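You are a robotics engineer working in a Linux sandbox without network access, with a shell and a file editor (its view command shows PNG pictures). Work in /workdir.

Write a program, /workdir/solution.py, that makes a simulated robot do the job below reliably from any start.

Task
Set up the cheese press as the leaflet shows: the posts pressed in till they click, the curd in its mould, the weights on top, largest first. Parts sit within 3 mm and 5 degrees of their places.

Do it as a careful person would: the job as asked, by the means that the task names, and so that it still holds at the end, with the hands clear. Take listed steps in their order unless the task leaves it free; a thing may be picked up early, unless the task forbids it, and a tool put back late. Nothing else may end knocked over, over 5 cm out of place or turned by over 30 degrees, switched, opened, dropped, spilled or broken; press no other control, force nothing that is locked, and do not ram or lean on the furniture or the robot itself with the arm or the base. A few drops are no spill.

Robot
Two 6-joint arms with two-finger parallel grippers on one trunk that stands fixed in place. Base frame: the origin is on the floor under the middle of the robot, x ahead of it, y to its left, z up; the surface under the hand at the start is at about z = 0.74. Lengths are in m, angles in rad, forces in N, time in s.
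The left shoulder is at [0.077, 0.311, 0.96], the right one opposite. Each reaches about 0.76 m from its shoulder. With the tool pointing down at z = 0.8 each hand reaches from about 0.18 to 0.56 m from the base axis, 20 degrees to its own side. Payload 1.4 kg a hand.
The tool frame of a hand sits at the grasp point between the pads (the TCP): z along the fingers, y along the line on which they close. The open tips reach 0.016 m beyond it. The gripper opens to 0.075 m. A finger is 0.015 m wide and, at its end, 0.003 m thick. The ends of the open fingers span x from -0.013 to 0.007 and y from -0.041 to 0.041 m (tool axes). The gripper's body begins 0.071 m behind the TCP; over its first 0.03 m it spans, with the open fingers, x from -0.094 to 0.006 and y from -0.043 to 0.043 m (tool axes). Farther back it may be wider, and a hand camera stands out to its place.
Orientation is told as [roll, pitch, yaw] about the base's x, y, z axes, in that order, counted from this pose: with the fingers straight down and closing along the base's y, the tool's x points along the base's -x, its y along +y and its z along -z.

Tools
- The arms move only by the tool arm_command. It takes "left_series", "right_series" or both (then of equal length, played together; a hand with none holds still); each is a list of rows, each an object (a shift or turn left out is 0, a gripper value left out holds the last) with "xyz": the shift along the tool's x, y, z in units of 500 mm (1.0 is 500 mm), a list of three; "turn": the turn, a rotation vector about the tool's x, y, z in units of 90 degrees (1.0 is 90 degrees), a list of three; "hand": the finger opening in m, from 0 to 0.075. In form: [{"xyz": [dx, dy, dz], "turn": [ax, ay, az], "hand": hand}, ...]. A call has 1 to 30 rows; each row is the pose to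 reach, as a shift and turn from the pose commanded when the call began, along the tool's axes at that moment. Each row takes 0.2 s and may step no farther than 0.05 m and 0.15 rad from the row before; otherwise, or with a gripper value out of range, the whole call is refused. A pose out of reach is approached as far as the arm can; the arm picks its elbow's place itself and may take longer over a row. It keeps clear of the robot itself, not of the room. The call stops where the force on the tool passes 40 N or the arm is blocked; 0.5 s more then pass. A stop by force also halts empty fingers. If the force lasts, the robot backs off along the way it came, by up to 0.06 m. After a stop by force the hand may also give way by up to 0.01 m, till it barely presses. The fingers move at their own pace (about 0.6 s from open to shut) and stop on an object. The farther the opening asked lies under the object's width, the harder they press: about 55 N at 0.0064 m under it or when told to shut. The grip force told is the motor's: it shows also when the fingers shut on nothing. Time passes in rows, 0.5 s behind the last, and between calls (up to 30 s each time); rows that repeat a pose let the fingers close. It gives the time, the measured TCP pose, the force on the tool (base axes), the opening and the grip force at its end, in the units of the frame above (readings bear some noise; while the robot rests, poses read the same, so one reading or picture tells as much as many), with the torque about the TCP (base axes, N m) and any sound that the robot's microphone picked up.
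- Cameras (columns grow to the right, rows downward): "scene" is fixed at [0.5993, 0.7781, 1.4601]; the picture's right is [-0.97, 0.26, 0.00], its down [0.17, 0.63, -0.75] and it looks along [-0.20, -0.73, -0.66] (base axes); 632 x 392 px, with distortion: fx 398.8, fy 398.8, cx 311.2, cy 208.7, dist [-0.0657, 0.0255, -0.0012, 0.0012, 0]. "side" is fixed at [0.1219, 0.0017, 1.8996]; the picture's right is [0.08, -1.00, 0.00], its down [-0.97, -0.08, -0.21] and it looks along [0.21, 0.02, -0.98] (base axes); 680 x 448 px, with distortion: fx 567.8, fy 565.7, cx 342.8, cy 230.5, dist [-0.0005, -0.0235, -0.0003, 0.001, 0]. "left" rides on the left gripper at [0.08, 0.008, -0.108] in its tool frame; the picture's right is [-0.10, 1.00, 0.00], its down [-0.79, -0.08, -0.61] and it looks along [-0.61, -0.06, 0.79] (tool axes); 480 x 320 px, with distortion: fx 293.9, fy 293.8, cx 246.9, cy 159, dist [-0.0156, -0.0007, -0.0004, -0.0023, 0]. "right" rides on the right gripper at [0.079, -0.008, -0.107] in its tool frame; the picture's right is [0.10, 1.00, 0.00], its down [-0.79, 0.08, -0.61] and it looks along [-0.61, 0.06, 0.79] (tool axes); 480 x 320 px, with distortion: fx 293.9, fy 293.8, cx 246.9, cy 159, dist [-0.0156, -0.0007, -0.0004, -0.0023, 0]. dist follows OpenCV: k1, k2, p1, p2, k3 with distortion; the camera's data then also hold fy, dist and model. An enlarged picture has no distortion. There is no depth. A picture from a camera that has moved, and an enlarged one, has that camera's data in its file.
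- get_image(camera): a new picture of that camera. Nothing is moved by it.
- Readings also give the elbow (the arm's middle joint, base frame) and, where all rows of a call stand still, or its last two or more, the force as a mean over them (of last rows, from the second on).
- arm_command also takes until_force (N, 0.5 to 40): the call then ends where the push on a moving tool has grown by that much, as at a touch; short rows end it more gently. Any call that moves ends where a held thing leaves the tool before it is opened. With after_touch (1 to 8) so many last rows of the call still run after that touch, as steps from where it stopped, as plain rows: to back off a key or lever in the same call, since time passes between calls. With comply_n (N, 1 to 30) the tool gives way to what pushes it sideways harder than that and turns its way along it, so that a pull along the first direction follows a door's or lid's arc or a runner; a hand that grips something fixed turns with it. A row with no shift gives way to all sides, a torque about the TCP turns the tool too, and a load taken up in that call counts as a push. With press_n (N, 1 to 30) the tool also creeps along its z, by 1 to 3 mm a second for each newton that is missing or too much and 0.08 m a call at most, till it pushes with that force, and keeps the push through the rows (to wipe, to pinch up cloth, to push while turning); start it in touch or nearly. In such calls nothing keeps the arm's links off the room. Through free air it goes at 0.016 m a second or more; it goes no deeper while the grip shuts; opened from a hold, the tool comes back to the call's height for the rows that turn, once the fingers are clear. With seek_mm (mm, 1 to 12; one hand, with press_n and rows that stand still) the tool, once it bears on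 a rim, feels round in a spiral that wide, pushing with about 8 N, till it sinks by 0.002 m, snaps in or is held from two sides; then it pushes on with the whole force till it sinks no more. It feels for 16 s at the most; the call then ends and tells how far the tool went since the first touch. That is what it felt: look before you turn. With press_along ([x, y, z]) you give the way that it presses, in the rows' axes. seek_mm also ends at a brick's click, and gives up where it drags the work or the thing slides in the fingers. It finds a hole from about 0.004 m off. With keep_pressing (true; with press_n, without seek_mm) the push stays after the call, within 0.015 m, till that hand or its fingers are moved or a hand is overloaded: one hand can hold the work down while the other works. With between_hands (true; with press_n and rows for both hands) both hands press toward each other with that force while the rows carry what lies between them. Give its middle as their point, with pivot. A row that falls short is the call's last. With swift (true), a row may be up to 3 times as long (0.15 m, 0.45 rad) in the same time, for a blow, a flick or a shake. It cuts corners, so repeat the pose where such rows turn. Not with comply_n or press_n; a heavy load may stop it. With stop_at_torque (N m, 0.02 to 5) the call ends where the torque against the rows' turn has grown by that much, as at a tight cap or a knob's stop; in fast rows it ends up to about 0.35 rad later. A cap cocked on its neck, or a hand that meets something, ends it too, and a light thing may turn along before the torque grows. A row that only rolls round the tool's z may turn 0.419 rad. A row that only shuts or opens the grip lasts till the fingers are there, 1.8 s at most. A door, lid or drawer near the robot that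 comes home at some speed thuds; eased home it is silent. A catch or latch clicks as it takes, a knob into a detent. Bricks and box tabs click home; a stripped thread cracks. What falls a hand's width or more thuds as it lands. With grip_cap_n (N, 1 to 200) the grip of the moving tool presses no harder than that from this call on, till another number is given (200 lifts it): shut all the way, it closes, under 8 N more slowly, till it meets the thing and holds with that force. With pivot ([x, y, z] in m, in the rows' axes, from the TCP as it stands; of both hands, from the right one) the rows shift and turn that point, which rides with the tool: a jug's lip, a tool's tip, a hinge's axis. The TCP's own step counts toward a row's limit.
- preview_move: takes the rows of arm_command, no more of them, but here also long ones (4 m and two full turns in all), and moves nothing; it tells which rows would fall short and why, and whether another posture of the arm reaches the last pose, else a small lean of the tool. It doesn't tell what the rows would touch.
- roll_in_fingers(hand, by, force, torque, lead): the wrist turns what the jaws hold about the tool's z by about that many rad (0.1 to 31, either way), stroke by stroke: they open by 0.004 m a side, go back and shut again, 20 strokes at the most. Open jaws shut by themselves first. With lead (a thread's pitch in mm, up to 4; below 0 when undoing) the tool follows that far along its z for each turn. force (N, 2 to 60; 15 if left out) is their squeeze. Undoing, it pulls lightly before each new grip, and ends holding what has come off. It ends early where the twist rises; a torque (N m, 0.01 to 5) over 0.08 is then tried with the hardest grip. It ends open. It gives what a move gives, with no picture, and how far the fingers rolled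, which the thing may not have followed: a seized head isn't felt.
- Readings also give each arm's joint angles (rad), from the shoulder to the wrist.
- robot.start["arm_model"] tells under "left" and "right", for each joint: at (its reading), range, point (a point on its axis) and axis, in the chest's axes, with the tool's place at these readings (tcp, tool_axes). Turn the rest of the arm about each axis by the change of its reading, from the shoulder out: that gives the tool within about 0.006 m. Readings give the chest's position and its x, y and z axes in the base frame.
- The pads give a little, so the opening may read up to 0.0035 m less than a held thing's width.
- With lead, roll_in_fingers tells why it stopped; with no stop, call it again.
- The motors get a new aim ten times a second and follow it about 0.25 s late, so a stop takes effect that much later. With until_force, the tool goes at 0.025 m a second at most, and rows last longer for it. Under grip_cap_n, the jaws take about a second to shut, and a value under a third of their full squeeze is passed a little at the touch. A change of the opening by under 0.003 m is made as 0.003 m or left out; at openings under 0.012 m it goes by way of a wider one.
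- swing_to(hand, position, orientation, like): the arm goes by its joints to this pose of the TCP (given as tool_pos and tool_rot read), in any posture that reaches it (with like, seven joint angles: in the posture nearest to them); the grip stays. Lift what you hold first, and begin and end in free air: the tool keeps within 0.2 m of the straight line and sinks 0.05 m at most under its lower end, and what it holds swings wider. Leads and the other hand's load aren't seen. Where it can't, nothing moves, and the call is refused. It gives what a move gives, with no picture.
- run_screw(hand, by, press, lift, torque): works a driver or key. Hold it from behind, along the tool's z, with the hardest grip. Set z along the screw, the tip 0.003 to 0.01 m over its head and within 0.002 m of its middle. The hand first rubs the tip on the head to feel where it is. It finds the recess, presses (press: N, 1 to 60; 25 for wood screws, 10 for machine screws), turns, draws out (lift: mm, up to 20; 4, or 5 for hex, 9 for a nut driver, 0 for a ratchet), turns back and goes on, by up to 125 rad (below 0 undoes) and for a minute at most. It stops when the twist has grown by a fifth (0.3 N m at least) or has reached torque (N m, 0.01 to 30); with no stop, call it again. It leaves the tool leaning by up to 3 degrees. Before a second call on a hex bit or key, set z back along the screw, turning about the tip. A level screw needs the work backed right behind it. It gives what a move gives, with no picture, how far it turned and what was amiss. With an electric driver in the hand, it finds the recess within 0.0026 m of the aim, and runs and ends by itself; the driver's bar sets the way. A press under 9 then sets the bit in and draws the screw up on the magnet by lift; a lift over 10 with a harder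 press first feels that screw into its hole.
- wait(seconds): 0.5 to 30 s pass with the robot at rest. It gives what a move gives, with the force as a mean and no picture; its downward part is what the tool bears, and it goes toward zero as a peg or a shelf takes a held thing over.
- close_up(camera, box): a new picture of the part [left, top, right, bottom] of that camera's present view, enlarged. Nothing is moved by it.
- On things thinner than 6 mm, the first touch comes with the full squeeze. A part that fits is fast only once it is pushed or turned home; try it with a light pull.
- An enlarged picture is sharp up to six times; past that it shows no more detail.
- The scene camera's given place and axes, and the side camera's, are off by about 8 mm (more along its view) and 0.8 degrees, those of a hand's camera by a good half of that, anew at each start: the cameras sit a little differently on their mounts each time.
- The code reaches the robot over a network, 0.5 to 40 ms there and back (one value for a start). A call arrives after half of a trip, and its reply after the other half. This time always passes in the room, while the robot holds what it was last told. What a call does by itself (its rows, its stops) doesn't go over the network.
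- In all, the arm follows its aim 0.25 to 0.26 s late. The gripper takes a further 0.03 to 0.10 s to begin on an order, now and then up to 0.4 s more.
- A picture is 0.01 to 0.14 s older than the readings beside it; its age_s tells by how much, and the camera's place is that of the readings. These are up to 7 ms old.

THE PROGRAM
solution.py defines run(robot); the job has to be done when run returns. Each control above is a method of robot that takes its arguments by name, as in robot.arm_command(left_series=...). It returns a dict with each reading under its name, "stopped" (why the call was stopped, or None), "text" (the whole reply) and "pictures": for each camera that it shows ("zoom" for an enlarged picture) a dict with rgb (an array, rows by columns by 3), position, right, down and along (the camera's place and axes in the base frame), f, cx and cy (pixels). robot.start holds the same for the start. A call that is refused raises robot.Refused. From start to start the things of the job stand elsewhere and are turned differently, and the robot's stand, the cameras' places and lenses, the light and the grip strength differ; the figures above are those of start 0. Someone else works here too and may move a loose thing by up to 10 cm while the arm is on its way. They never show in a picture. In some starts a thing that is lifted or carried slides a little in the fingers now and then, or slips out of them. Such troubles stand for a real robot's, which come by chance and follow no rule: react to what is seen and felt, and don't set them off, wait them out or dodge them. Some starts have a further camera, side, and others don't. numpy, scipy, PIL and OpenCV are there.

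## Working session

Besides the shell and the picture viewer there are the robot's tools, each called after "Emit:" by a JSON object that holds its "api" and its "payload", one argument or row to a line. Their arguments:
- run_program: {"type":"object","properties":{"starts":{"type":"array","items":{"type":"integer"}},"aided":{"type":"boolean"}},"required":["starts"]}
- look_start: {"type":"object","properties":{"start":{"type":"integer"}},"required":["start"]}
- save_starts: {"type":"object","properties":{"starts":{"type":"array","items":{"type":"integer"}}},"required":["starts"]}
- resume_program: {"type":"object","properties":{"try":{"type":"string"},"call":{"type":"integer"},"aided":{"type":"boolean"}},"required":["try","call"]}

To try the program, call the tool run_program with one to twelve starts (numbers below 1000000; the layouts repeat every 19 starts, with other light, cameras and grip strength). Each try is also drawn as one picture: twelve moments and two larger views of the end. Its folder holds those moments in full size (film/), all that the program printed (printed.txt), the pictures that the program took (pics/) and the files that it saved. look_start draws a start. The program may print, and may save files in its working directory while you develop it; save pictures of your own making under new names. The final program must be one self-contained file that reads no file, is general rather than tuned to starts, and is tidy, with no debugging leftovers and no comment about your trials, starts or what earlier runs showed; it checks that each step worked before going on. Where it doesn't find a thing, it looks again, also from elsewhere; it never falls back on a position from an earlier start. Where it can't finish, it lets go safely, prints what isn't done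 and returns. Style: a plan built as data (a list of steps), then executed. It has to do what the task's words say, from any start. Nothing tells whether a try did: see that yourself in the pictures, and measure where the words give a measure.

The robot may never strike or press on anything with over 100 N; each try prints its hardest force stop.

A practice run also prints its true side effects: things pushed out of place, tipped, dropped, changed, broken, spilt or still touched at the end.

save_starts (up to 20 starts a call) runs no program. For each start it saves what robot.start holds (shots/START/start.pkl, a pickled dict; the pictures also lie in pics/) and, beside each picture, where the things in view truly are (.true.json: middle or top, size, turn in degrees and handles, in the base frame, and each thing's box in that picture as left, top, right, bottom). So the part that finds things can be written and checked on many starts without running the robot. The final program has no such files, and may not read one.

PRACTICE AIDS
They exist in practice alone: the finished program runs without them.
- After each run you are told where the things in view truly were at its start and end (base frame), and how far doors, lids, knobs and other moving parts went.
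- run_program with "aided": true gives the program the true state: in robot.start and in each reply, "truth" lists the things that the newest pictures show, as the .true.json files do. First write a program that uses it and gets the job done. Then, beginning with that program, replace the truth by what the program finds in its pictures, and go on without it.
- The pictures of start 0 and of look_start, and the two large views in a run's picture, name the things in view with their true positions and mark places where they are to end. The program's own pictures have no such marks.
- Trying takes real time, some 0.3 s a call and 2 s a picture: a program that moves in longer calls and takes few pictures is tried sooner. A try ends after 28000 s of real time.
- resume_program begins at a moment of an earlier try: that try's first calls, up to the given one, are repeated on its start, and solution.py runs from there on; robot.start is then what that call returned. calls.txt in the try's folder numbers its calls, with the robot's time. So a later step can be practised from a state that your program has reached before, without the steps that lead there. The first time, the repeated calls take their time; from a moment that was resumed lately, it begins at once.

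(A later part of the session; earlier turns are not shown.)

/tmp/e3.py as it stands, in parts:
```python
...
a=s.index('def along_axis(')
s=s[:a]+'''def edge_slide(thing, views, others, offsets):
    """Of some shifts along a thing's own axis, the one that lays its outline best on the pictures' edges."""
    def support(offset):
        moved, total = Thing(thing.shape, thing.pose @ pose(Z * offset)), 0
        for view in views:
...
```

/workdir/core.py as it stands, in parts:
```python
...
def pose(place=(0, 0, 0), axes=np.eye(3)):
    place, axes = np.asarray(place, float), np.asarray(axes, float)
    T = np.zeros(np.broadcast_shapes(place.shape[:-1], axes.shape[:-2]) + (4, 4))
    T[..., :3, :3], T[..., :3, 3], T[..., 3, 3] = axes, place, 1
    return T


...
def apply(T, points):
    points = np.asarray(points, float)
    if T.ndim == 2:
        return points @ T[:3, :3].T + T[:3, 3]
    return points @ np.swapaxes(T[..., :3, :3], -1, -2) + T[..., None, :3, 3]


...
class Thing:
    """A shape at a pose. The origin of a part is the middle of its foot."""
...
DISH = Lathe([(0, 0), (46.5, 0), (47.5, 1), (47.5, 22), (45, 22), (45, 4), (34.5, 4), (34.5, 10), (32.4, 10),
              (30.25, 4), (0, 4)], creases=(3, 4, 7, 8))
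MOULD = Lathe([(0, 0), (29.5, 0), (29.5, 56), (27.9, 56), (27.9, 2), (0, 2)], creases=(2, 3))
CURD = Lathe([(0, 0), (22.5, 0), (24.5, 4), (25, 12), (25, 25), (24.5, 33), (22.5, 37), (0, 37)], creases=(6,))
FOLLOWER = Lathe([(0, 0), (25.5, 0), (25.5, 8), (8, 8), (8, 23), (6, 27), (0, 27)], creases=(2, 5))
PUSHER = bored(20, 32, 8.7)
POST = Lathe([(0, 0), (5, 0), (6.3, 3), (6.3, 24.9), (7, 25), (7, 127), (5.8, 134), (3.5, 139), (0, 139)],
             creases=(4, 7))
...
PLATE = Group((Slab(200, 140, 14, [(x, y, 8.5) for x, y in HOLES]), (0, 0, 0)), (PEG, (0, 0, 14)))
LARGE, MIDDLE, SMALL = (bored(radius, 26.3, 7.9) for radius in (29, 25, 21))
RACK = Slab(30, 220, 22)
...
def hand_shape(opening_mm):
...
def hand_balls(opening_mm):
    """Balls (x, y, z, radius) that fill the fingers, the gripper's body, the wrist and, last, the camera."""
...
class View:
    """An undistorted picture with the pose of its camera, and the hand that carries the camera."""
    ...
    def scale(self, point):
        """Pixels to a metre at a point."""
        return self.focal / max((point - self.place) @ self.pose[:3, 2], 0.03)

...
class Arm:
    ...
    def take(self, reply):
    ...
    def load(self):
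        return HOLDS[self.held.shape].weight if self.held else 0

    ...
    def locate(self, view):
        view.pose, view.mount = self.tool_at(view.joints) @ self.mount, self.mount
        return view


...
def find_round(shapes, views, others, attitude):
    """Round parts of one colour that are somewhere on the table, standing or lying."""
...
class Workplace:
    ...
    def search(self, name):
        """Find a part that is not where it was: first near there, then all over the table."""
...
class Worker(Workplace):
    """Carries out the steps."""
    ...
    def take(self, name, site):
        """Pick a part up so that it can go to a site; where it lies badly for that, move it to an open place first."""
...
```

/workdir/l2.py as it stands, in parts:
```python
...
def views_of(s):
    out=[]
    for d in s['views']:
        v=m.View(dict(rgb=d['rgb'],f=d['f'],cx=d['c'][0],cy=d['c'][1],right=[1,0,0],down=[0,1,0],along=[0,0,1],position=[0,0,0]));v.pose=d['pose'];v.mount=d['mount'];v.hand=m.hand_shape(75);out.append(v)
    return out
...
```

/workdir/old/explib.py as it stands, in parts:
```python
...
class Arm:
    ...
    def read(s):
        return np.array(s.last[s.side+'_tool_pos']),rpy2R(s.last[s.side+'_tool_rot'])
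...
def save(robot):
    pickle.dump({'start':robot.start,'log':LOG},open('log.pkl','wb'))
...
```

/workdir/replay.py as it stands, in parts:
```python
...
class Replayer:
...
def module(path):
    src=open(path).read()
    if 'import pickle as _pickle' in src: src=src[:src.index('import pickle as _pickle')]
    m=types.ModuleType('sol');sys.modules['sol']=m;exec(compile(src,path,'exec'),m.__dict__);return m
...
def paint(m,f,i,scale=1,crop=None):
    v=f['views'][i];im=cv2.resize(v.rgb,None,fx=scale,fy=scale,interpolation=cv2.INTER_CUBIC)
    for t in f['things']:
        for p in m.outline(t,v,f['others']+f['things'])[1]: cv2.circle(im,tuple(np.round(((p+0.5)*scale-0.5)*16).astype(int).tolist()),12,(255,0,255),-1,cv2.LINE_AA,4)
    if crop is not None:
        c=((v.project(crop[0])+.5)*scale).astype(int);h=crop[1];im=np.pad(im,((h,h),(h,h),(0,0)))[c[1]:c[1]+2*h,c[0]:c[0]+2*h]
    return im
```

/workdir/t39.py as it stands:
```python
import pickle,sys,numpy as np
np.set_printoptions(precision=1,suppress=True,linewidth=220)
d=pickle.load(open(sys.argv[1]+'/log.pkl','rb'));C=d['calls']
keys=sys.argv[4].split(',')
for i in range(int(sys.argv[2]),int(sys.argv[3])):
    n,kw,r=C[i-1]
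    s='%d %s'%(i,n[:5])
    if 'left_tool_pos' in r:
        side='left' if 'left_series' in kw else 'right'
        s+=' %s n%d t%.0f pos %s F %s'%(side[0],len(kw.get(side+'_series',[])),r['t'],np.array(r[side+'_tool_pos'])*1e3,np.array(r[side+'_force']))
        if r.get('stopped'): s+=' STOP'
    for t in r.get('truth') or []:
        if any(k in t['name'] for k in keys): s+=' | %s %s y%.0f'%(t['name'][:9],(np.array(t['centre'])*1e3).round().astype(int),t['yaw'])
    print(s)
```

Emit:
{"api": "run_program", "payload": {
  "starts": [158,177,180,183,186,189],
  "aided": true
}}

```text
start 158: the program ran to its end; ended at 1550 s after 978 calls; force stops 0; side effects: none; picture: runs/033_start158/film.png
truly, at the start (base frame, m): cheese press base middle [0.525, 0.01, 0.757], turned -90.0 degrees; whey dish middle [0.374, 0.139, 0.758], turned 160.0 degrees; cheese mould middle [0.53, 0.197, 0.777], turned -90.0 degrees; round of curd middle [0.53, 0.422, 0.764], turned -112.0 degrees; follower middle [0.453, 0.378, 0.762], turned -179.0 degrees; pusher block middle [0.518, 0.269, 0.765], turned 150.0 degrees; pressing plate middle [0.574, -0.262, 0.799], turned -91.0 degrees; large press weight middle [0.437, -0.256, 0.762], turned -91.0 degrees; middle press weight middle [0.348, -0.322, 0.758], turned -140.0 degrees; small press weight middle [0.439, -0.167, 0.762], turned -91.0 degrees; press post middle [0.61, 0.37, 0.818], turned -90.0 degrees; press post middle [0.61, 0.31, 0.818], turned -90.0 degrees; press post middle [0.61, 0.25, 0.818], turned -90.0 degrees; press post middle [0.61, 0.19, 0.818], turned -90.0 degrees; right cheese board middle [0.512, -0.261, 0.744], turned -91.0 degrees; left cheese board middle [0.505,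 0.28, 0.755], turned -90.0 degrees
truly, at the end (base frame, m): cheese press base middle [0.525, 0.01, 0.757], turned -90.0 degrees; whey dish middle [0.526, 0.01, 0.78], turned -178.0 degrees; cheese mould middle [0.526, 0.009, 0.801], turned -107.0 degrees; round of curd middle [0.526, 0.01, 0.795], turned 148.0 degrees; follower middle [0.526, 0.009, 0.827], turned 144.0 degrees; pusher block middle [0.526, 0.01, 0.839], turned -112.0 degrees; pressing plate middle [0.527, 0.005, 0.907], turned -90.0 degrees; large press weight middle [0.547, -0.209, 0.778], turned 24.0 degrees; middle press weight middle [0.348, -0.322, 0.758], turned -140.0 degrees; small press weight middle [0.439, -0.167, 0.762], turned -91.0 degrees; press post middle [0.473, 0.092, 0.825], turned -120.0 degrees; press post middle [0.473, -0.072, 0.825], turned -135.0 degrees; press post middle [0.577, 0.092, 0.825], turned -101.0 degrees; press post middle [0.577, -0.072, 0.825], turned -105.0 degrees; right cheese board middle [0.512, -0.261, 0.744], turned -91.0 degrees; left cheese board middle [0.504, 0.28, 0.755], turned -90.0 degrees
Trying to put the large weight in its place: there is no way to take it.
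Trying to put the large weight in its place: there is no way to take it.
Trying to put the large weight in its place: there is no way to take it.
Trying to put the large weight in its place: there is no way to take it.
Trying to put the large weight in its place: there is no way to take it.
Trying to put the large weight in its place: the right hand is held back.
Trying to put the large weight in its place: there is no way to take it.
Trying to put the large weight in its place: there is no way to take it.
Trying to put the large weight in its place: there is no way to take it.
Stopped: 9 tries have failed. Not done: put the large weight in its place; put the middle weight in its place; put the small weight in its place
calls 978 real 1597 cpu 181

start 177: the program ran to its end; ended at 1849 s after 1222 calls; force stops 0; side effects: none; picture: runs/033_start177/film.png
truly, at the start (base frame, m): cheese press base middle [0.525, 0.01, 0.757], turned -90.0 degrees; whey dish middle [0.374, 0.139, 0.758], turned 160.0 degrees; cheese mould middle [0.53, 0.197, 0.777], turned -90.0 degrees; round of curd middle [0.53, 0.422, 0.764], turned -112.0 degrees; follower middle [0.453, 0.378, 0.762], turned -179.0 degrees; pusher block middle [0.518, 0.269, 0.765], turned 149.0 degrees; pressing plate middle [0.574, -0.262, 0.799], turned -91.0 degrees; large press weight middle [0.437, -0.257, 0.762], turned -91.0 degrees; middle press weight middle [0.348, -0.322, 0.758], turned -140.0 degrees; small press weight middle [0.439, -0.168, 0.762], turned -91.0 degrees; press post middle [0.61, 0.37, 0.818], turned -90.0 degrees; press post middle [0.61, 0.31, 0.818], turned -90.0 degrees; press post middle [0.61, 0.25, 0.818], turned -90.0 degrees; press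 post middle [0.61, 0.19, 0.818], turned -90.0 degrees; left cheese board middle [0.505, 0.28, 0.755], turned -90.0 degrees; right cheese board middle [0.512, -0.261, 0.744], turned -91.0 degrees
truly, at the end (base frame, m): cheese press base middle [0.525, 0.01, 0.757], turned -90.0 degrees; whey dish middle [0.525, 0.009, 0.78], turned 173.0 degrees; cheese mould middle [0.526, 0.01, 0.801], turned 120.0 degrees; round of curd middle [0.526, 0.009, 0.795], turned 36.0 degrees; follower middle [0.525, 0.01, 0.827], turned 148.0 degrees; pusher block middle [0.525, 0.01, 0.838], turned -89.0 degrees; pressing plate middle [0.525, 0.01, 0.904], turned -90.0 degrees; large press weight middle [0.526, 0.009, 0.881], turned 143.0 degrees; middle press weight middle [0.525, 0.009, 0.908], turned -67.0 degrees; small press weight middle [0.524, 0.01, 0.934], turned -72.0 degrees; press post middle [0.473, 0.092, 0.825], turned -123.0 degrees; press post middle [0.473, -0.072, 0.825], turned -135.0 degrees; press post middle [0.577, 0.092, 0.825], turned -99.0 degrees; press post middle [0.577, -0.072, 0.825], turned -112.0 degrees; right cheese board middle [0.512, -0.261, 0.744], turned -91.0 degrees; left cheese board middle [0.504, 0.28, 0.755], turned -90.0 degrees
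Trying to put the follower in its place: it is not where it was.
Trying to put the middle weight in its place: the right hand is held back.
Trying to put the middle weight in its place: it does not sit as it should.
calls 1222 real 2107 cpu 212

start 180: the program ran to its end; ended at 1462 s after 818 calls; force stops 0; side effects: none; picture: runs/033_start180/film.png
truly, at the start (base frame, m): cheese press base middle [0.298, 0.077, 0.757], turned -84.0 degrees; whey dish middle [0.239, 0.26, 0.76], turned -12.0 degrees; cheese mould middle [0.383, 0.344, 0.777], turned -123.0 degrees; round of curd middle [0.471, 0.503, 0.758], turned -109.0 degrees; follower middle [0.27, 0.383, 0.762], turned 27.0 degrees; pusher block middle [0.196, 0.381, 0.761], turned -104.0 degrees; pressing plate middle [0.433, -0.307, 0.799], turned 114.0 degrees; large press weight middle [0.268, -0.194, 0.762], turned 146.0 degrees; middle press weight middle [0.205, -0.288, 0.76], turned 117.0 degrees; small press weight middle [0.27, -0.075, 0.759], turned 95.0 degrees; press post middle [0.46, 0.42, 0.818], turned -90.0 degrees; press post middle [0.46, 0.36, 0.818], turned -90.0 degrees; press post middle [0.46, 0.3, 0.818], turned -90.0 degrees; press post middle [0.46, 0.24, 0.818], turned -90.0 degrees; right cheese board middle [0.355, -0.21, 0.744], turned -90.0 degrees; left cheese board middle [0.355, 0.33, 0.755], turned -90.0 degrees
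truly, at the end (base frame, m): cheese press base middle [0.298, 0.077, 0.757], turned -84.0 degrees; whey dish middle [0.298, 0.077, 0.78], turned -27.0 degrees; cheese mould middle [0.369, 0.354, 0.779], turned 22.0 degrees; round of curd middle [0.471, 0.503, 0.758], turned -109.0 degrees; follower middle [0.27, 0.383, 0.762], turned 27.0 degrees; pusher block middle [0.196, 0.381, 0.761], turned -104.0 degrees; pressing plate middle [0.433, -0.307, 0.799], turned 114.0 degrees; large press weight middle [0.268, -0.194, 0.762], turned 146.0 degrees; middle press weight middle [0.205, -0.288, 0.76], turned 117.0 degrees; small press weight middle [0.27, -0.075, 0.759], turned 95.0 degrees; press post middle [0.46, 0.42, 0.818], turned -90.0 degrees; press post middle [0.46, 0.36, 0.818], turned -90.0 degrees; press post middle [0.46, 0.3, 0.818], turned -90.0 degrees; press post middle [0.46, 0.24, 0.818], turned -90.0 degrees; left cheese board middle [0.355, 0.33, 0.755], turned -90.0 degrees; right cheese board middle [0.355, -0.21, 0.744], turned -90.0 degrees
Trying to put the mould in its place: it is not seen well enough.
Trying to put the mould in its place: it is not seen well enough.
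Trying to put the mould in its place: it is not seen well enough.
Trying to put the mould in its place: it is not seen well enough.
Trying to put the mould in its place: it is not seen well enough.
Trying to put the mould in its place: the fingers did not shut on it.
Trying to put the mould in its place: the fingers did not shut on it.
Trying to put the mould in its place: there is no way to take it.
Trying to put the mould in its place: there is no way to take it.
Stopped: 9 tries have failed. Not done: put the mould in its place; put the curd in its place; centre the mould with the curd in it; put the follower in its place; put the pusher in its place; put post 1 in its place; press post 1 in till it clicks; put post 2 in its place; press post 2 in till it clicks; put post 3 in its place; press post 3 in till it clicks; put post 4 in its place; press post 4 in till it clicks; put the plate in its place; put the large weight in its place; put the middle weight in its place; put the small weight in its place
calls 818 real 1399 cpu 281

start 183: the program ran to its end; ended at 539 s after 269 calls; force stops 0; side effects: none; picture: runs/033_start183/film.png
truly, at the start (base frame, m): cheese press base middle [0.37, -0.011, 0.757], turned 0.0 degrees; whey dish middle [0.221, 0.181, 0.76], turned -180.0 degrees; cheese mould middle [0.38, 0.147, 0.777], turned -90.0 degrees; round of curd middle [0.433, 0.394, 0.758], turned -171.0 degrees; follower middle [0.303, 0.353, 0.762], turned -26.0 degrees; pusher block middle [0.364, 0.251, 0.765], turned -137.0 degrees; pressing plate middle [0.423, -0.3, 0.799], turned -86.0 degrees; large press weight middle [0.311, -0.346, 0.762], turned 100.0 degrees; middle press weight middle [0.228, -0.435,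 0.76], turned -32.0 degrees; small press weight middle [0.271, -0.193, 0.762], turned 16.0 degrees; press post middle [0.46, 0.32, 0.818], turned -90.0 degrees; press post middle [0.46, 0.26, 0.818], turned -90.0 degrees; press post middle [0.46, 0.2, 0.818], turned -90.0 degrees; press post middle [0.46, 0.14, 0.818], turned -90.0 degrees; right cheese board middle [0.361, -0.304, 0.744], turned -86.0 degrees; left cheese board middle [0.355, 0.23, 0.755], turned -90.0 degrees
truly, at the end (base frame, m): cheese press base middle [0.37, -0.011, 0.757], turned 0.0 degrees; whey dish middle [0.37, -0.011, 0.78], turned -179.0 degrees; cheese mould middle [0.363, 0.144, 0.779], turned 18.0 degrees; round of curd middle [0.433, 0.394, 0.758], turned -171.0 degrees; follower middle [0.304, 0.355, 0.762], turned -27.0 degrees; pusher block middle [0.365, 0.253, 0.765], turned -137.0 degrees; pressing plate middle [0.423, -0.3, 0.799], turned -86.0 degrees; large press weight middle [0.311, -0.346, 0.762], turned 100.0 degrees; middle press weight middle [0.228, -0.435, 0.76], turned -32.0 degrees; small press weight middle [0.271, -0.193, 0.762], turned 16.0 degrees; press post middle [0.462, 0.321, 0.818], turned -91.0 degrees; press post middle [0.461, 0.261, 0.818], turned -91.0 degrees; press post middle [0.46, 0.201, 0.818], turned -91.0 degrees; press post middle [0.46, 0.141, 0.818], turned -91.0 degrees; right cheese board middle [0.361, -0.304, 0.744], turned -86.0 degrees; left cheese board middle [0.356, 0.232, 0.755], turned -91.0 degrees
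Trying to put the mould in its place: it is not where it was.
Trying to put the mould in its place: it is not where it was.
Trying to put the mould in its place: the fingers did not shut on it.
Trying to put the mould in its place: the fingers did not shut on it.
Trying to put the mould in its place: the fingers did not shut on it.
Trying to put the mould in its place: there is no way to take it.
Trying to put the mould in its place: there is no way to take it.
Trying to put the mould in its place: there is no way to take it.
Trying to put the mould in its place: there is no way to take it.
Stopped: 9 tries have failed. Not done: put the mould in its place; put the curd in its place; centre the mould with the curd in it; put the follower in its place; put the pusher in its place; put post 1 in its place; press post 1 in till it clicks; put post 2 in its place; press post 2 in till it clicks; put post 3 in its place; press post 3 in till it clicks; put post 4 in its place; press post 4 in till it clicks; put the plate in its place; put the large weight in its place; put the middle weight in its place; put the small weight in its place
calls 269 real 586 cpu 100

start 186: the program ran to its end; ended at 620 s after 351 calls; force stops 0; side effects: none; picture: runs/033_start186/film.png
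truly, at the start (base frame, m): cheese press base middle [0.433, 0.111, 0.757], turned 164.0 degrees; whey dish middle [0.326, 0.316, 0.76], turned 61.0 degrees; cheese mould middle [0.486, 0.347, 0.777], turned 64.0 degrees; round of curd middle [0.566, 0.557, 0.758], turned 176.0 degrees; follower middle [0.38, 0.455, 0.762], turned -90.0 degrees; pusher block middle [0.439, 0.457, 0.765], turned 2.0 degrees; pressing plate middle [0.518, -0.173, 0.799], turned -93.0 degrees; large press weight middle [0.381, -0.163, 0.762], turned -93.0 degrees; middle press weight middle [0.305, -0.271, 0.761], turned 39.0 degrees; small press weight middle [0.393, -0.088, 0.762], turned -5.0 degrees; press post middle [0.56, 0.47, 0.818], turned -90.0 degrees; press post middle [0.56, 0.41, 0.818], turned -90.0 degrees; press post middle [0.56, 0.35, 0.818], turned -90.0 degrees; press post middle [0.56, 0.29, 0.818], turned -90.0 degrees; right cheese board middle [0.456, -0.17, 0.744], turned -93.0 degrees; left cheese board middle [0.455, 0.38, 0.755], turned -90.0 degrees
truly, at the end (base frame, m): cheese press base middle [0.433, 0.111, 0.757], turned 164.0 degrees; whey dish middle [0.432, 0.111, 0.78], turned 32.0 degrees; cheese mould middle [0.433, 0.112, 0.801], turned -36.0 degrees; round of curd middle [0.478, 0.383, 0.774], turned -175.0 degrees; follower middle [0.38, 0.455, 0.762], turned -90.0 degrees; pusher block middle [0.439, 0.457, 0.765], turned 2.0 degrees; pressing plate middle [0.518, -0.173, 0.799], turned -93.0 degrees; large press weight middle [0.381, -0.163, 0.762], turned -93.0 degrees; middle press weight middle [0.305, -0.271, 0.761], turned 39.0 degrees; small press weight middle [0.393, -0.088, 0.762], turned -5.0 degrees; press post middle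 [0.56, 0.47, 0.818], turned -90.0 degrees; press post middle [0.56, 0.41, 0.818], turned -90.0 degrees; press post middle [0.56, 0.35, 0.818], turned -90.0 degrees; press post middle [0.56, 0.29, 0.818], turned -90.0 degrees; left cheese board middle [0.455, 0.38, 0.755], turned -90.0 degrees; right cheese board middle [0.456, -0.17, 0.744], turned -93.0 degrees
Trying to put the mould in its place: it is not where it was.
Trying to put the curd in its place: there is no way to take it.
Trying to put the curd in its place: there is no way to take it.
Trying to put the curd in its place: there is no way to take it.
Trying to put the curd in its place: there is no way to take it.
Trying to put the curd in its place: there is no way to take it.
Trying to put the curd in its place: there is no way to take it.
Trying to put the curd in its place: there is no way to take it.
Trying to put the curd in its place: there is no way to take it.
Trying to put the curd in its place: there is no way to take it.
Stopped: 9 tries have failed. Not done: put the curd in its place; centre the mould with the curd in it; put the follower in its place; put the pusher in its place; put post 1 in its place; press post 1 in till it clicks; put post 2 in its place; press post 2 in till it clicks; put post 3 in its place; press post 3 in till it clicks; put post 4 in its place; press post 4 in till it clicks; put the plate in its place; put the large weight in its place; put the middle weight in its place; put the small weight in its place
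calls 351 real 687 cpu 112

start 189: the program ran to its end; ended at 566 s after 351 calls; force stops 0; side effects: none; picture: runs/033_start189/film.png
truly, at the start (base frame, m): cheese press base middle [0.465, 0.008, 0.757], turned -82.0 degrees; whey dish middle [0.375, 0.215, 0.76], turned -90.0 degrees; cheese mould middle [0.488, 0.198, 0.777], turned 83.0 degrees; round of curd middle [0.516, 0.45, 0.758], turned 71.0 degrees; follower middle [0.344, 0.344, 0.762], turned -122.0 degrees; pusher block middle [0.48, 0.285, 0.765], turned -90.0 degrees; pressing plate middle [0.584, -0.323, 0.799], turned 15.0 degrees; large press weight middle [0.305, -0.269, 0.76], turned -3.0 degrees; middle press weight middle [0.364, -0.375, 0.762], turned 121.0 degrees; small press weight middle [0.375, -0.166, 0.762], turned -87.0 degrees; press post middle [0.56, 0.37, 0.818], turned -90.0 degrees; press post middle [0.56, 0.31, 0.818], turned -90.0 degrees; press post middle [0.56, 0.25, 0.818], turned -90.0 degrees; press post middle [0.56, 0.19, 0.818], turned -90.0 degrees; right cheese board middle [0.455, -0.255, 0.744], turned -87.0 degrees; left cheese board middle [0.455, 0.28, 0.755], turned -90.0 degrees
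truly, at the end (base frame, m): cheese press base middle [0.465, 0.008, 0.757], turned -82.0 degrees; whey dish middle [0.465, 0.008, 0.78], turned -165.0 degrees; cheese mould middle [0.443, 0.369, 0.779], turned 22.0 degrees; round of curd middle [0.516, 0.45, 0.758], turned 71.0 degrees; follower middle [0.344, 0.344, 0.762], turned -122.0 degrees; pusher block middle [0.48, 0.285, 0.765], turned -90.0 degrees; pressing plate middle [0.584, -0.323, 0.799], turned 15.0 degrees; large press weight middle [0.305, -0.269, 0.76], turned -3.0 degrees; middle press weight middle [0.364, -0.375, 0.762], turned 121.0 degrees; small press weight middle [0.375, -0.166, 0.762], turned -87.0 degrees; press post middle [0.56, 0.37, 0.818], turned -90.0 degrees; press post middle [0.56, 0.31, 0.818], turned -90.0 degrees; press post middle [0.56, 0.25, 0.818], turned -90.0 degrees; press post middle [0.56, 0.19, 0.818], turned -90.0 degrees; left cheese board middle [0.455, 0.28, 0.755], turned -90.0 degrees; right cheese board middle [0.455, -0.255, 0.744], turned -87.0 degrees
Stopped: the mould is not to be found. Not done: put the mould in its place; put the curd in its place; centre the mould with the curd in it; put the follower in its place; put the pusher in its place; put post 1 in its place; press post 1 in till it clicks; put post 2 in its place; press post 2 in till it clicks; put post 3 in its place; press post 3 in till it clicks; put post 4 in its place; press post 4 in till it clicks; put the plate in its place; put the large weight in its place; put the middle weight in its place; put the small weight in its place
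calls 351 real 655 cpu 126
```

```bash
cd /workdir && for d in runs/033_*; do cp solution.py $d/sol.py; done; for s in 158 186; do echo == $s; awk '/LAY /{c++} c>='$([ $s = 158 ] && echo 4 || echo 2) runs/033_start$s/notes.txt | head -42 | cut -c1-130; done; echo; for s in 180 183 189; do echo == $s; awk '/LAY /{c++} c>=1' runs/033_start$s/notes.txt | head -26 | cut -c1-130; done
```

```text
== 158
#886 LAY [ 2.6 -4.3 -7.7 -2.8  3.6  4.4  1.2  3.9] [-3.8  9.2  0. ]
#889 spot q 0.89 [0.2 0.6 1.7] lean 2.5 z 749.3
#889 grasp right score 0.39 tilt -40 h 23
#892 spot q 0.94 [-1.5 -0.7  1.1] lean 0.4 z 750.4
#896 spot q 0.89 [-0.6 -0.2  0.3] lean 0.9 z 750.7
#897 closed 57.0 mm 56.7 N
#909 LAID the large weight
#911 spot q 0.01 [ 5.  -8.9  2.7] lean 1.6 z 751.7
#917 searched the large weight
#919 spot q 0.96 [-3.1  0.5  3. ] lean 89.7 z 778.3
#919 staged [ 456.8 -255.6  750. ]
#919 grasp right score -0.33 tilt -15 h 24
#919 trouble there is no way to take it
#924 base [ 0.3 -2.2  0.   0.   0.  -2.1]
#927 spot q 0.96 [ 0.3 -0.   0.4] lean 89.7 z 778.8
#927 staged [ 456.8 -255.6  750. ]
#927 grasp right score -0.35 tilt -15 h 24
#927 trouble there is no way to take it
#931 base [-2.8  7.   0.  -0.   0.  -3. ]
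#934 spot q 0.96 [-0.1  0.1 -0.4] lean 89.7 z 778.4
#934 staged [ 456.8 -255.6  750. ]
#934 grasp right score -0.32 tilt -10 h 24
#934 trouble there is no way to take it
#938 base [-0.7  2.   0.  -0.   0.   2.2]
#941 spot q 0.96 [ 0.1 -0.1 -0.2] lean 89.7 z 778.2
#941 staged [ 456.8 -255.6  750. ]
#941 grasp right score -0.35 tilt -15 h 24
#941 trouble there is no way to take it
#945 base [-1.3  0.5  0.  -0.   0.  -2. ]
#948 spot q 0.96 [-0.5  0.5  0.1] lean 89.7 z 778.3
#948 staged [ 456.8 -255.6  750. ]
#948 grasp right score -0.35 tilt -10 h 24
#948 trouble there is no way to take it
#951 base [-1.2  0.8  0.  -0.   0.  -1.5]
#954 spot q 0.96 [ 0.2 -2.   0.2] lean 89.7 z 778.5
#954 grasp right score 0.24 tilt 70 h 20
#957 spot q 0.98 [-0.3  0.9 -1.1] lean 90.1 z 777.5
#958 trouble the right hand is held back
#962 base [-0.3  2.   0.  -0.   0.   0.9]
#965 spot q 0.96 [0.4 1.2 1. ] lean 89.7 z 778.4
#965 staged [ 456.8 -255.6  750. ]
#965 grasp right score -0.33 tilt -15 h 24
== 186
#266 LAY [ -4.2  -4.8 -18.9  -3.3   4.9   5.    5.    7.1] [-3.8  9.2  0. ]
#270 spot q 0.75 [ 3.8  2.7 -1.2] lean 6.0 z 743.5
#270 grasp left score 0.69 tilt 55 h 34
#273 spot q 0.75 [-0.3 -1.4 -0.8] lean 0.6 z 742.6
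#277 spot q 0.77 [-3.   1.2  1.2] lean 0.8 z 743.8
#284 closed 48.8 mm 3.3 N
#299 LAID the curd
#301 spot q 0.36 [  1.1 -12.3  -5.1] lean 28.6 z 746.1
#307 searched the curd
#309 spot q 0.92 [-1.9  1.5  2.2] lean 86.8 z 774.3
#309 staged [474.4 385.  750. ]
#309 grasp left score -0.13 tilt -50 h 35
#309 trouble there is no way to take it
#313 base [-1.3 -0.2 -0.   0.   0.  -1.4]
#315 spot q 0.92 [-1.1 -0.6 -0.7] lean 86.5 z 773.5
#315 staged [474.4 385.  750. ]
#315 grasp left score -0.12 tilt -50 h 35
#315 trouble there is no way to take it
#318 base [-0.8  0.   0.   0.  -0.  -0.8]
#320 spot q 0.92 [ 0.7 -0.8  0.1] lean 86.6 z 773.7
#320 staged [474.4 385.  750. ]
#320 grasp left score -0.11 tilt -50 h 35
#320 trouble there is no way to take it
#323 base [-1.1 -0.4  0.   0.   0.  -1.5]
#325 spot q 0.89 [-0.5  0.6  0.6] lean 86.6 z 774.2
#325 staged [474.4 385.  750. ]
#325 grasp left score -0.12 tilt -50 h 35
#325 trouble there is no way to take it
#328 base [-0.6 -0.2  0.   0.  -0.  -0.3]
#330 spot q 0.92 [-0.9  0.8 -0.7] lean 86.7 z 773.5
#330 staged [474.4 385.  750. ]
#330 grasp left score -0.12 tilt -50 h 35
#330 trouble there is no way to take it
#333 base [-1.1  0.3  0.   0.   0.   0.2]
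#335 spot q 0.93 [1.1 0.3 0.4] lean 86.6 z 773.8
#335 staged [474.4 385.  750. ]
#335 grasp left score -0.12 tilt -50 h 35
#335 trouble there is no way to take it
#338 base [-0.6 -0.5  0.   0.  -0.  -1.8]
#340 spot q 0.91 [-0.4 -0.4 -0.3] lean 86.5 z 773.5
#340 staged [474.4 385.  750. ]
#340 grasp left score -0.11 tilt -50 h 35

== 180
#122 LAY [ 1.5 -3.9 -2.8  5.2  8.2  7.7  7.8  8. ] [-3.8  9.2  0. ]
#125 spot q 0.94 [ 1.3  1.8 -1.5] lean 0.8 z 749.0
#125 grasp left score 0.82 tilt 50 h 45
#128 spot q 0.94 [-2.5 -0.9  0.8] lean 0.6 z 749.8
#132 spot q 0.88 [ 1.  -0.4  1.1] lean 0.8 z 750.9
#136 closed 58.5 mm 9.5 N
#147 LAID the mould
#149 spot q 0.33 [ 3.6  4.  12. ] lean 13.3 z 761.7
#155 searched the mould
#157 spot q 0.43 [-14.1   5.1  -5.1] lean 85.9 z 768.5
#157 searched the mould
#164 searched the mould
#217 spot q 0.41 [-10.5   1.1  -5.3] lean 86.7 z 768.0
#221 searched the mould
#228 searched the mould
#278 trouble it is not seen well enough
#280 base [ 0.6  0.4 -0.  -0.   0.   1.1]
#283 spot q 0.34 [-12.1   3.3  -4.1] lean 89.7 z 770.8
#287 searched the mould
#294 searched the mould
#346 spot q 0.40 [-7.5 -5.  -3.8] lean 82.6 z 767.5
#350 searched the mould
#357 searched the mould
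#409 spot q 0.41 [-10.    5.1  -1.9] lean 85.4 z 770.5
#413 searched the mould
#420 searched the mould
== 183
#129 LAY [-2.8 -3.8 -2.8  2.   7.4  6.7  7.  -2.5] [-3.8  9.2  0. ]
#132 spot q 0.94 [-0.8  0.8  3.3] lean 0.6 z 750.8
#132 grasp left score 0.74 tilt -40 h 46
#135 spot q 0.97 [-1.3  1.9 -0.8] lean 0.5 z 750.0
#140 spot q 0.92 [-0.1  0.1  1.8] lean 0.7 z 751.8
#142 closed 57.8 mm 16.0 N
#152 LAID the mould
#154 spot q 0.33 [-1.8  6.1  0.7] lean 22.0 z 751.8
#160 searched the mould
#162 spot q 0.07 [13.4  3.6 -1.3] lean 110.9 z 785.5
#166 searched the mould
#173 searched the mould
#176 spot q 0.71 [-8.4  6.9 -3.7] lean 84.3 z 764.6
#176 grasp left score 0.47 tilt 65 h 45
#179 spot q 0.49 [-0.  -0.2  0.7] lean 84.3 z 765.3
#179 trouble it is not where it was
#183 base [-0.7 -0.6 -0.  -0.   0.   1.8]
#186 spot q 0.77 [-1.2 -1.6  1. ] lean 79.8 z 763.5
#186 grasp left score 0.43 tilt 65 h 45
#189 spot q 0.58 [-6.2 -1.7 -3.1] lean 80.8 z 760.8
#189 trouble it is not where it was
#193 base [-0.1 -0.8 -0.   0.   0.  -1. ]
#196 spot q 0.75 [-0.1 -0.4 -0.2] lean 81.4 z 764.1
#196 grasp left score 0.39 tilt 65 h 45
#199 spot q 0.81 [ -3.2   0.1 -10.3] lean 81.7 z 753.9
#203 spot q 0.86 [ 4.3 -0.5  1.1] lean 81.4 z 754.9
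== 189
#188 LAY [ 8.2 -3.4 -9.2  8.3  8.1  6.6  6.6  7.8] [ 3.8 -9.2  0. ]
#191 spot q 0.88 [ 3.   0.7 -5. ] lean 0.2 z 747.3
#191 grasp left score 0.82 tilt 55 h 45
#194 spot q 0.66 [ 1.5 -0.3 -0.1] lean 0.6 z 747.2
#201 spot q 0.81 [-4.6 -1.3  2.9] lean 0.4 z 750.1
#205 closed 58.2 mm 9.4 N
#217 LAID the mould
#219 spot q 0.31 [10.3 -6.6  4.7] lean 21.8 z 755.7
#225 searched the mould
#232 searched the mould
#235 spot q 0.19 [ 3.3 -2.2 -0.6] lean 101.0 z 777.4
#243 searched the mould
#250 searched the mould
```

```bash
cd /workdir && (for s in 158 180 183 186 189; do echo $s; done) | OMP_NUM_THREADS=1 xargs -P2 -I{} sh -c 'true'; python - <<'E'
from PIL import Image
import glob
ims=[Image.open(sorted(glob.glob(f'/workdir/runs/033_start{s}/film/*'))[-1]).convert('RGB') for s in (158,180,183,186)]
print(ims[0].size)
w,h=ims[0].size
o=Image.new('RGB',(2*w,2*h))
for i,m in enumerate(ims): o.paste(m,(i%2*w,i//2*h))
o.save('/workdir/v/a.png')
E
```

```text
(640, 400)
```

View /workdir/v/a.png

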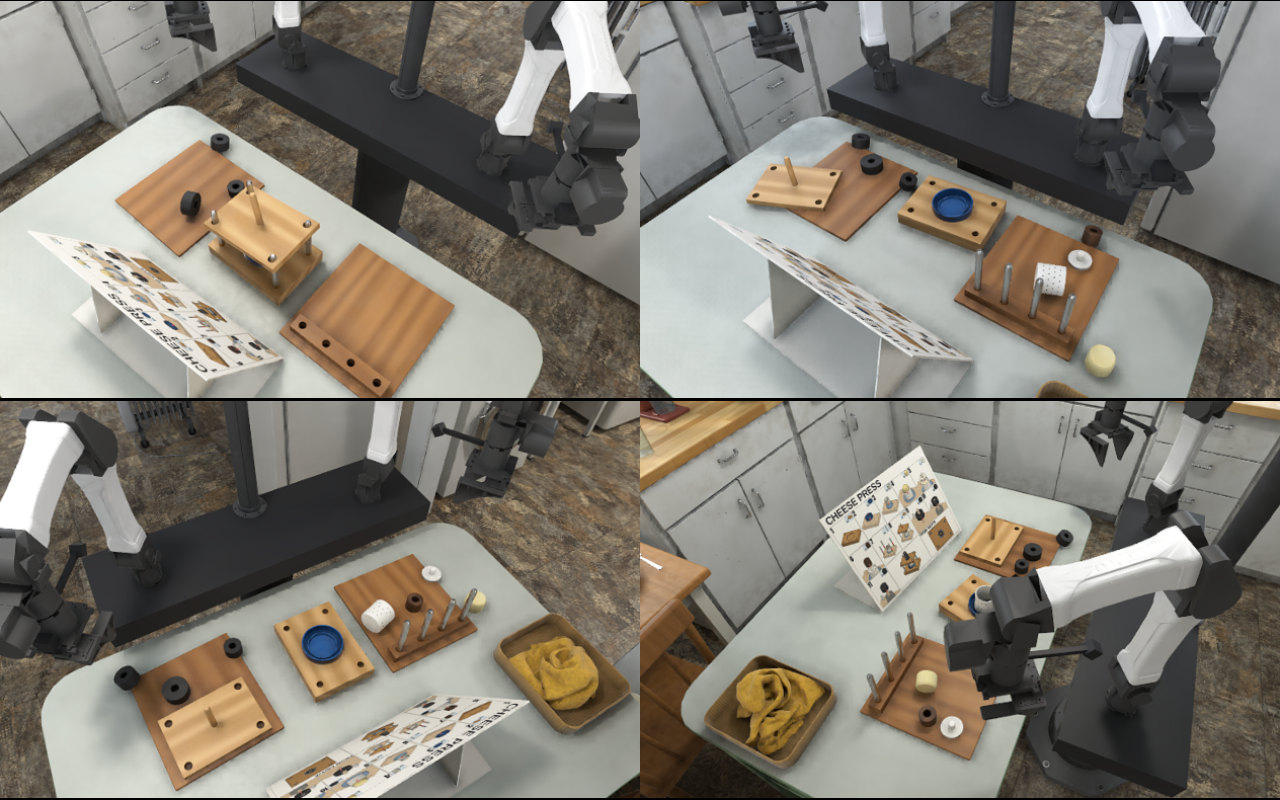

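```bash
cd /workdir && python t39.py runs/033_start158 872 965 'pressing' | awk '{k=$0; sub(/.*\|/,"",k); if (k!=p && $0 ~ /\|/) print; if ($0 ~ /\|/) p=k}' | cut -c1-150; python t39.py runs/033_start158 955 960 'pressing' | cut -c1-150;  grep -n -A22 "Put the middle" runs/033_start177/notes.txt | tail -3 | cut -c1-130; grep -B8 -A4 "trouble" runs/033_start177/notes.txt | cut -c1-130 | tail -42
```

```text
872 arm_c r n3 t1316 pos [526.8   6.2 920.3] F [ 0.6 -0.3 -1.4] | pressing  [526  12 916] y-90
873 arm_c r n3 t1318 pos [527.2   5.6 913.3] F [ 1.3  1.7 -0.7] | pressing  [525  11 909] y-90
875 arm_c r n3 t1320 pos [526.    6.4 912.7] F [ 0.2  0.  -2.7] | pressing  [525  11 908] y-90
878 arm_c r n3 t1322 pos [526.    6.6 909.8] F [ 1.4  0.2 -2.6] | pressing  [525  11 905] y-90
883 arm_c r n4 t1326 pos [530.3   9.5 913.4] F [ 1.2  0.  -1.6] | pressing  [526  12 905] y-90
958 arm_c r n4 t1491 pos [ 546.6 -209.6  820.9] F [-2.8 -2.   5.5] | pressing  [527   4 907] y-90
959 arm_c r n7 t1492 pos [ 546.9 -209.5  875.4] F [-0.7 -0.4 -0.5] | pressing  [527   5 907] y-90
955 arm_c r n4 t1486 pos [ 538.4 -274.6  887.3] F [ 0.4 -0.8  0.8] | pressing  [526  12 905] y-90
956 arm_c r n12 t1489 pos [ 545.5 -207.7  842.3] F [ 0.6 -0.3  0.8] | pressing  [526  12 905] y-90
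957 close | pressing  [526  12 905] y-90
958 arm_c r n4 t1491 pos [ 546.6 -209.6  820.9] F [-2.8 -2.   5.5] | pressing  [527   4 907] y-90
959 arm_c r n7 t1492 pos [ 546.9 -209.5  875.4] F [-0.7 -0.4 -0.5] | pressing  [527   5 907] y-90
311-#951 grasp right score 0.45 tilt -40 h 23
312-#954 spot q 0.95 [-0.6 -0.7 -2.6] lean 90.8 z 773.3
313-#958 spot q 0.77 [-0.7  0.  -0.4] lean 90.5 z 772.7
#282 meas 42/56 26/33 76/84 165/168 73/91 85/94 hand [-0.6  0.2  0.1] off [-0.3 -0.2 38. ] lean 0.8
#286 insp 27/28 0/0 42/42 166/168 87/102 132/137 hand [ 1.3 -0.3  0. ] off [ 2.1 -1.  -0.6] lean 3.1
#286 ===== Centre mould again
#286 ===== Put the follower
#289 spot q 0.82 [0.7 0.8 0.1] lean 0.6 z 750.9
#289 grasp left score 0.91 tilt 35 h 27
#292 spot q 0.90 [-0.7  0.4  0.2] lean 0.9 z 751.0
#296 spot q 0.35 [ 0.3 -0.3  1.9] lean 0.6 z 752.9
#296 trouble it is not where it was
#301 base [-0.5 -1.  -0.   0.  -0.  -2.9]
#303 spot q 0.09 [-0.8  2.9 -4.8] lean 2.4 z 746.2
#309 searched the follower
#311 spot q 0.81 [ 0.4 -0.2  2. ] lean 0.5 z 750.4
--
#907 closed 48.5 mm 57.0 N
#918 LAID the middle weight
#920 spot q 0.23 [ 7.2 16.3  9.4] lean 4.3 z 758.4
#926 searched the middle weight
#928 spot q 0.82 [-2.   0.9  2.4] lean 90.2 z 776.5
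#928 staged [ 456.4 -255.1  750. ]
#928 grasp right score 0.45 tilt -40 h 23
#931 spot q 0.80 [-1.7 -1.8 -1.8] lean 88.7 z 774.3
#935 trouble the right hand is held back
#940 base [-0.1 -1.5 -0.   0.  -0.  -3.7]
#943 spot q 0.15 [ 0.8 11.8 -0.3] lean 9.0 z 761.4
#949 searched the middle weight
#951 spot q 0.92 [-1.2  0.6  3.3] lean 90.7 z 775.8
--
#1018 meas 69/81 41/47 0/0 0/0 48/48 67/74 hand [-0.3 -0.5  1.2] off [ 6.2  3.1 65.1] lean 1.4
#1022 settled [-0.2 -0.1 -0.8]
#1024 meas 64/81 41/47 0/0 0/0 52/54 63/67 hand [ 0.3 -0.2 -0.8] off [ 2.7  1.5 63.4] lean 0.3
#1037 settled [-0.4  0.2  0.5]
#1039 meas 50/74 43/46 0/0 0/0 100/101 37/43 hand [-0.7 -0.   1. ] off [0.1 0.3 3. ] lean 0.2
#1042 down [2.7 1.2 2.1] F [ 1.6  1.1 -0.6]
#1044 meas 53/74 39/43 0/0 0/0 91/98 34/39 hand [ 0.2  0.2 -0.5] off [3.3 1.6 1.7] lean 1.6
#1048 insp 72/79 66/73 0/0 0/0 50/60 61/71 hand [ 0.7 -0.8  0.5] off [3.2 1.5 0.9] lean 0.4
#1048 trouble it does not sit as it should
#1055 base [-2.6  6.7  0.  -0.   0.  -4.2]
#1059 insp 81/98 65/79 10/11 19/20 150/157 100/160 hand [-1.7  6.9  0.6] off [3.1 1.1 0.2] lean 1.9
#1062 spot q 0.86 [ 2.4 -4.3  0.6] lean 2.4 z 895.6
#1062 grasp left score 0.91 tilt 45 h 22
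```

```bash
cd /workdir && python t39.py runs/033_start177 930 937 'middle' | cut -c1-150; cat > l3.py <<'E'
from replay import *
np.set_printoptions(precision=0,suppress=True,linewidth=200)
run,N=sys.argv[1],int(sys.argv[2])
src=open(run+'/sol.py').read();m=module(run+'/sol.py')
m._rng=None
W=[];init=m.Worker.__init__
def i2(s,r): init(s,r);W.append(s)
d=pickle.load(open(run+'/log.pkl','rb'));C=d['calls'];r=C[N-1][2]
side=sys.argv[3]
T=m.pose(r[side+'_tool_pos'],m.Rotation.from_euler('xyz',r[side+'_tool_rot']).as_matrix()@np.diag([-1,1,-1]))
print('axes x',T[:3,0]*100,'y',T[:3,1]*100,'z',T[:3,2]*100)
B=m.hand_balls(70);c=m.apply(T,B[:,:3])
for i in np.argsort(c[:,2]-B[:,3])[:60:6]: print(B[i]*1e3,c[i]*1e3,'low',round((c[i,2]-B[i,3])*1e3))
for i in (-1,-2,-6,-7): print('..',B[i]*1e3,c[i]*1e3)
tr={}
for k in C[N-60:N]:
    for t in k[2].get('truth') or []: tr[t['name']]=np.array(t['centre'])*1e3
print({k:v for k,v in tr.items() if 'weight' in k or 'plate' in k})
E
python l3.py runs/033_start177 935 right; python l3.py runs/033_start158 958 right
```

```text
930 arm_c r n17 t1424 pos [ 456.  -216.8  829.8] F [-0.6  0.5  1.9] | middle pr [ 461 -221  774] y-111
931 close | middle pr [ 461 -221  774] y-111
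932 arm_c r n4 t1426 pos [ 453.7 -217.9  797.9] F [-0.3  0.9  0.8] | middle pr [ 466 -209  774] y-111
933 arm_c r n3 t1428 pos [ 451.3 -217.1  797. ] F [-0.5 -0.7 -3.2] | middle pr [ 470 -198  774] y-111
934 arm_c r n3 t1429 pos [ 451.5 -220.   796.9] F [ 0.2  0.1 -0.9] | middle pr [ 470 -198  774] y-111
935 arm_c r n4 t1430 pos [ 458.4 -215.   782.7] F [-2.4  0.4  4.4] | middle pr [ 472 -194  773] y-113
936 arm_c l n4 t1432 pos [231.2 427.  978.4] F [ 1.6  0.3 -0.6] | middle pr [ 472 -194  773] y-113
axes x [-49.  59. -65.] y [36. 81. 46.] z [ 79.  -1. -61.]
[  6. -36.  15.   1.] [ 454. -241.  753.] low 752
[-11. -37.   6.   2.] [ 455. -251.  769.] low 768
[ -7. -39. -15.   4.] [ 436. -251.  778.] low 775
[ 6. 36. 15.  1.] [ 480. -182.  786.] low 785
[ 5. 37.  6.  2.] [ 474. -182.  793.] low 791
[-3. 37.  6.  2.] [ 478. -187.  798.] low 796
[  3.  39. -15.   4.] [ 459. -181.  808.] low 804
[  1.  41. -25.   6.] [ 453. -181.  816.] low 810
[ -7. -18. -86.  15.] [ 387. -233.  831.] low 816
[-60. -46. -56.  12.] [ 426. -287.  834.] low 823
.. [  86.    0. -114.   22.] [ 326. -163.  796.]
.. [  65.    0. -118.   10.] [ 333. -176.  812.]
.. [ -44.    0. -165.   40.] [ 349. -239.  911.]
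.. [ -44.    0. -125.   40.] [ 381. -239.  887.]
{'pressing plate': array([526.,  11., 905.]), 'large press weight': array([526.,  10., 881.]), 'middle press weight': array([ 472., -194.,  773.]), 'small press weight': array([ 439., -168.,  762.])}
axes x [ 26. -91.  32.] y [-89. -36. -28.] z [ 37. -21. -91.]
[-6. 36. 15.  1.] [ 518. -220.  795.] low 794
[-19.  38.  -5.   3.] [ 506. -205.  809.] low 806
[ -6. -36.  15.   1.] [ 583. -195.  816.] low 815
[-23.  41. -25.   6.] [ 495. -198.  825.] low 819
[ -3. -37.   6.   2.] [ 581. -195.  825.] low 823
[-60.  46. -56.  12.] [ 469. -160.  839.] low 828
[-27. -39. -15.   4.] [ 569. -168.  837.] low 833
[-62.  46. -68.  12.] [ 464. -156.  850.] low 838
[-43. -43. -35.   8.] [ 561. -148.  851.] low 843
[-78. -46. -56.  12.] [ 547. -110.  859.] low 848
.. [  86.    0. -114.   22.] [ 527. -264.  952.]
.. [  65.    0. -118.   10.] [ 520. -244.  949.]
.. [ -44.    0. -165.   40.] [ 474. -135.  956.]
.. [ -44.    0. -125.   40.] [ 489. -143.  920.]
{'pressing plate': array([527.,   4., 907.]), 'large press weight': array([ 547., -209.,  778.]), 'middle press weight': array([ 348., -322.,  758.]), 'small press weight': array([ 439., -167.,  762.])}
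```

```bash
cd /workdir && cat > l4.py <<'E'
# views of a run by call number, located with the calibration reached at call N0
from replay import *
import re
def grab(run):
    L=open(run+'/notes.txt').read();N0=int(re.search(r'#(\d+) LAY',L).group(1))
    m=module(run+'/sol.py');r=Replayer(run,N0);W=[];init=m.Worker.__init__
    def i2(s,rb): init(s,rb);W.append(s)
    m.Worker.__init__=i2;m.print=lambda *a:None
    try: m.run(r)
    except Done: pass
    w=W[0];names={v:k for k,v in vars(m).items() if k in 'BASE DISH MOULD CURD FOLLOWER PUSHER POST PLATE LARGE MIDDLE SMALL RACK'.split()}
    for a in w.arms: a.drift=np.eye(4);a.held=None
    V={}
    for i in range(N0,min(len(r.log),N0+330)):
        n,kw,rep=r.log[i]
        if 'left_tool_pos' in rep and n!='close_up':
            for a in w.arms: a.take(rep)
        if n=='close_up':
            a=w.arms[kw['camera']=='right'];p=dict(rep['pictures']['zoom']);p['rgb']=np.array(Image.open(p['file']).convert('RGB'))
            v=m.View(p);v.joints=a.joints;a.locate(v)
            V[i+1]=dict(rgb=v.rgb,f=v.focal,c=v.centre,pose=v.pose,mount=v.mount,truth=rep.get('truth'),open=a.opening)
    pickle.dump(dict(V=V,things={k:(names[t.shape],t.pose.copy()) for k,t in w.things.items()},notes=L),open('snaps/lay_'+os.path.basename(run)+'.pkl','wb'))
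    print(run,len(V))
import multiprocessing as mp
if __name__=='__main__':
    with mp.Pool(2,maxtasksperchild=1) as P: P.map(grab,sys.argv[1:],1)
E
OMP_NUM_THREADS=1 python l4.py runs/033_start{180,183,189,186,177} && cat > l5.py <<'E'
from l2 import *
import re
def load(s):
    d=pickle.load(open(f'snaps/lay_033_start{s}.pkl','rb'));V={k:views_of(dict(views=[v]))[0] for k,v in d['V'].items()}
    for k,v in V.items(): v.hand=m.hand_shape(round(d['V'][k]['open']*1e3))
    others=[m.PLATFORM]+[m.Thing(getattr(m,a),T) for k,(a,T) in d['things'].items() if k!='the mould']
    n=int(re.search(r'#(\d+) searched the mould',d['notes']).group(1))
    tr=[t for t in d['V'][n]['truth'] if 'mould' in t['name']]
    return V,others,n,tr[0] if tr else None
if __name__=='__main__':
  rows=[]
  for s in (180,183,189):
    V,others,n,tr=load(s);vs=[V[k] for k in V if n-5<=k<=n];print(s,tr)
    r=m.find_round([m.MOULD],vs,others,m.lying).get(m.MOULD)
    print(r and (r.middle*1e3,r.pose[:3,2]*10))
    t=r or m.Thing(m.MOULD,m.pose(np.array(tr['centre'])-m.MOULD.middle))
    f=dict(views=vs+[V[min(k for k in V if k>n)]],things=[t],others=others)
    rows.append(np.hstack([cv2.resize(paint(m,f,i,2,(t.middle,int(f['views'][i].scale(t.middle)*.12))),(300,300)) for i in range(4)]))
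  Image.fromarray(np.vstack(rows)).save('v/a.png')
E
OMP_NUM_THREADS=1 python l5.py
```

```text
runs/033_start183 39
runs/033_start180 148
runs/033_start186 79
runs/033_start189 66
runs/033_start177 98
180 {'name': 'cheese mould', 'centre': [0.369, 0.354, 0.779], 'size': [0.059, 0.059, 0.056], 'yaw': 22.0, 'tilt': 90, 'foot_top_z': [0.737, 0.82]}
(array([190., 329., 776.]), array([10., -0., -1.]))Traceback (most recent call last):
  File "/workdir/l5.py", line 18, in <module>
    rows.append(np.hstack([cv2.resize(paint(m,f,i,2,(t.middle,int(f['views'][i].scale(t.middle)*.12))),(300,300)) for i in range(4)]))
                           ~~~~~~~~~~^^^^^^^^^^^^^^^^^^^^^^^^^^^^^^^^^^^^^^^^^^^^^^^^^^^^^^^^^^^^^^^^^^^^^^^^^^^^
cv2.error: OpenCV(4.12.0) /io/opencv/modules/imgproc/src/resize.cpp:4208: error: (-215:Assertion failed) !ssize.empty() in function 'resize'
```

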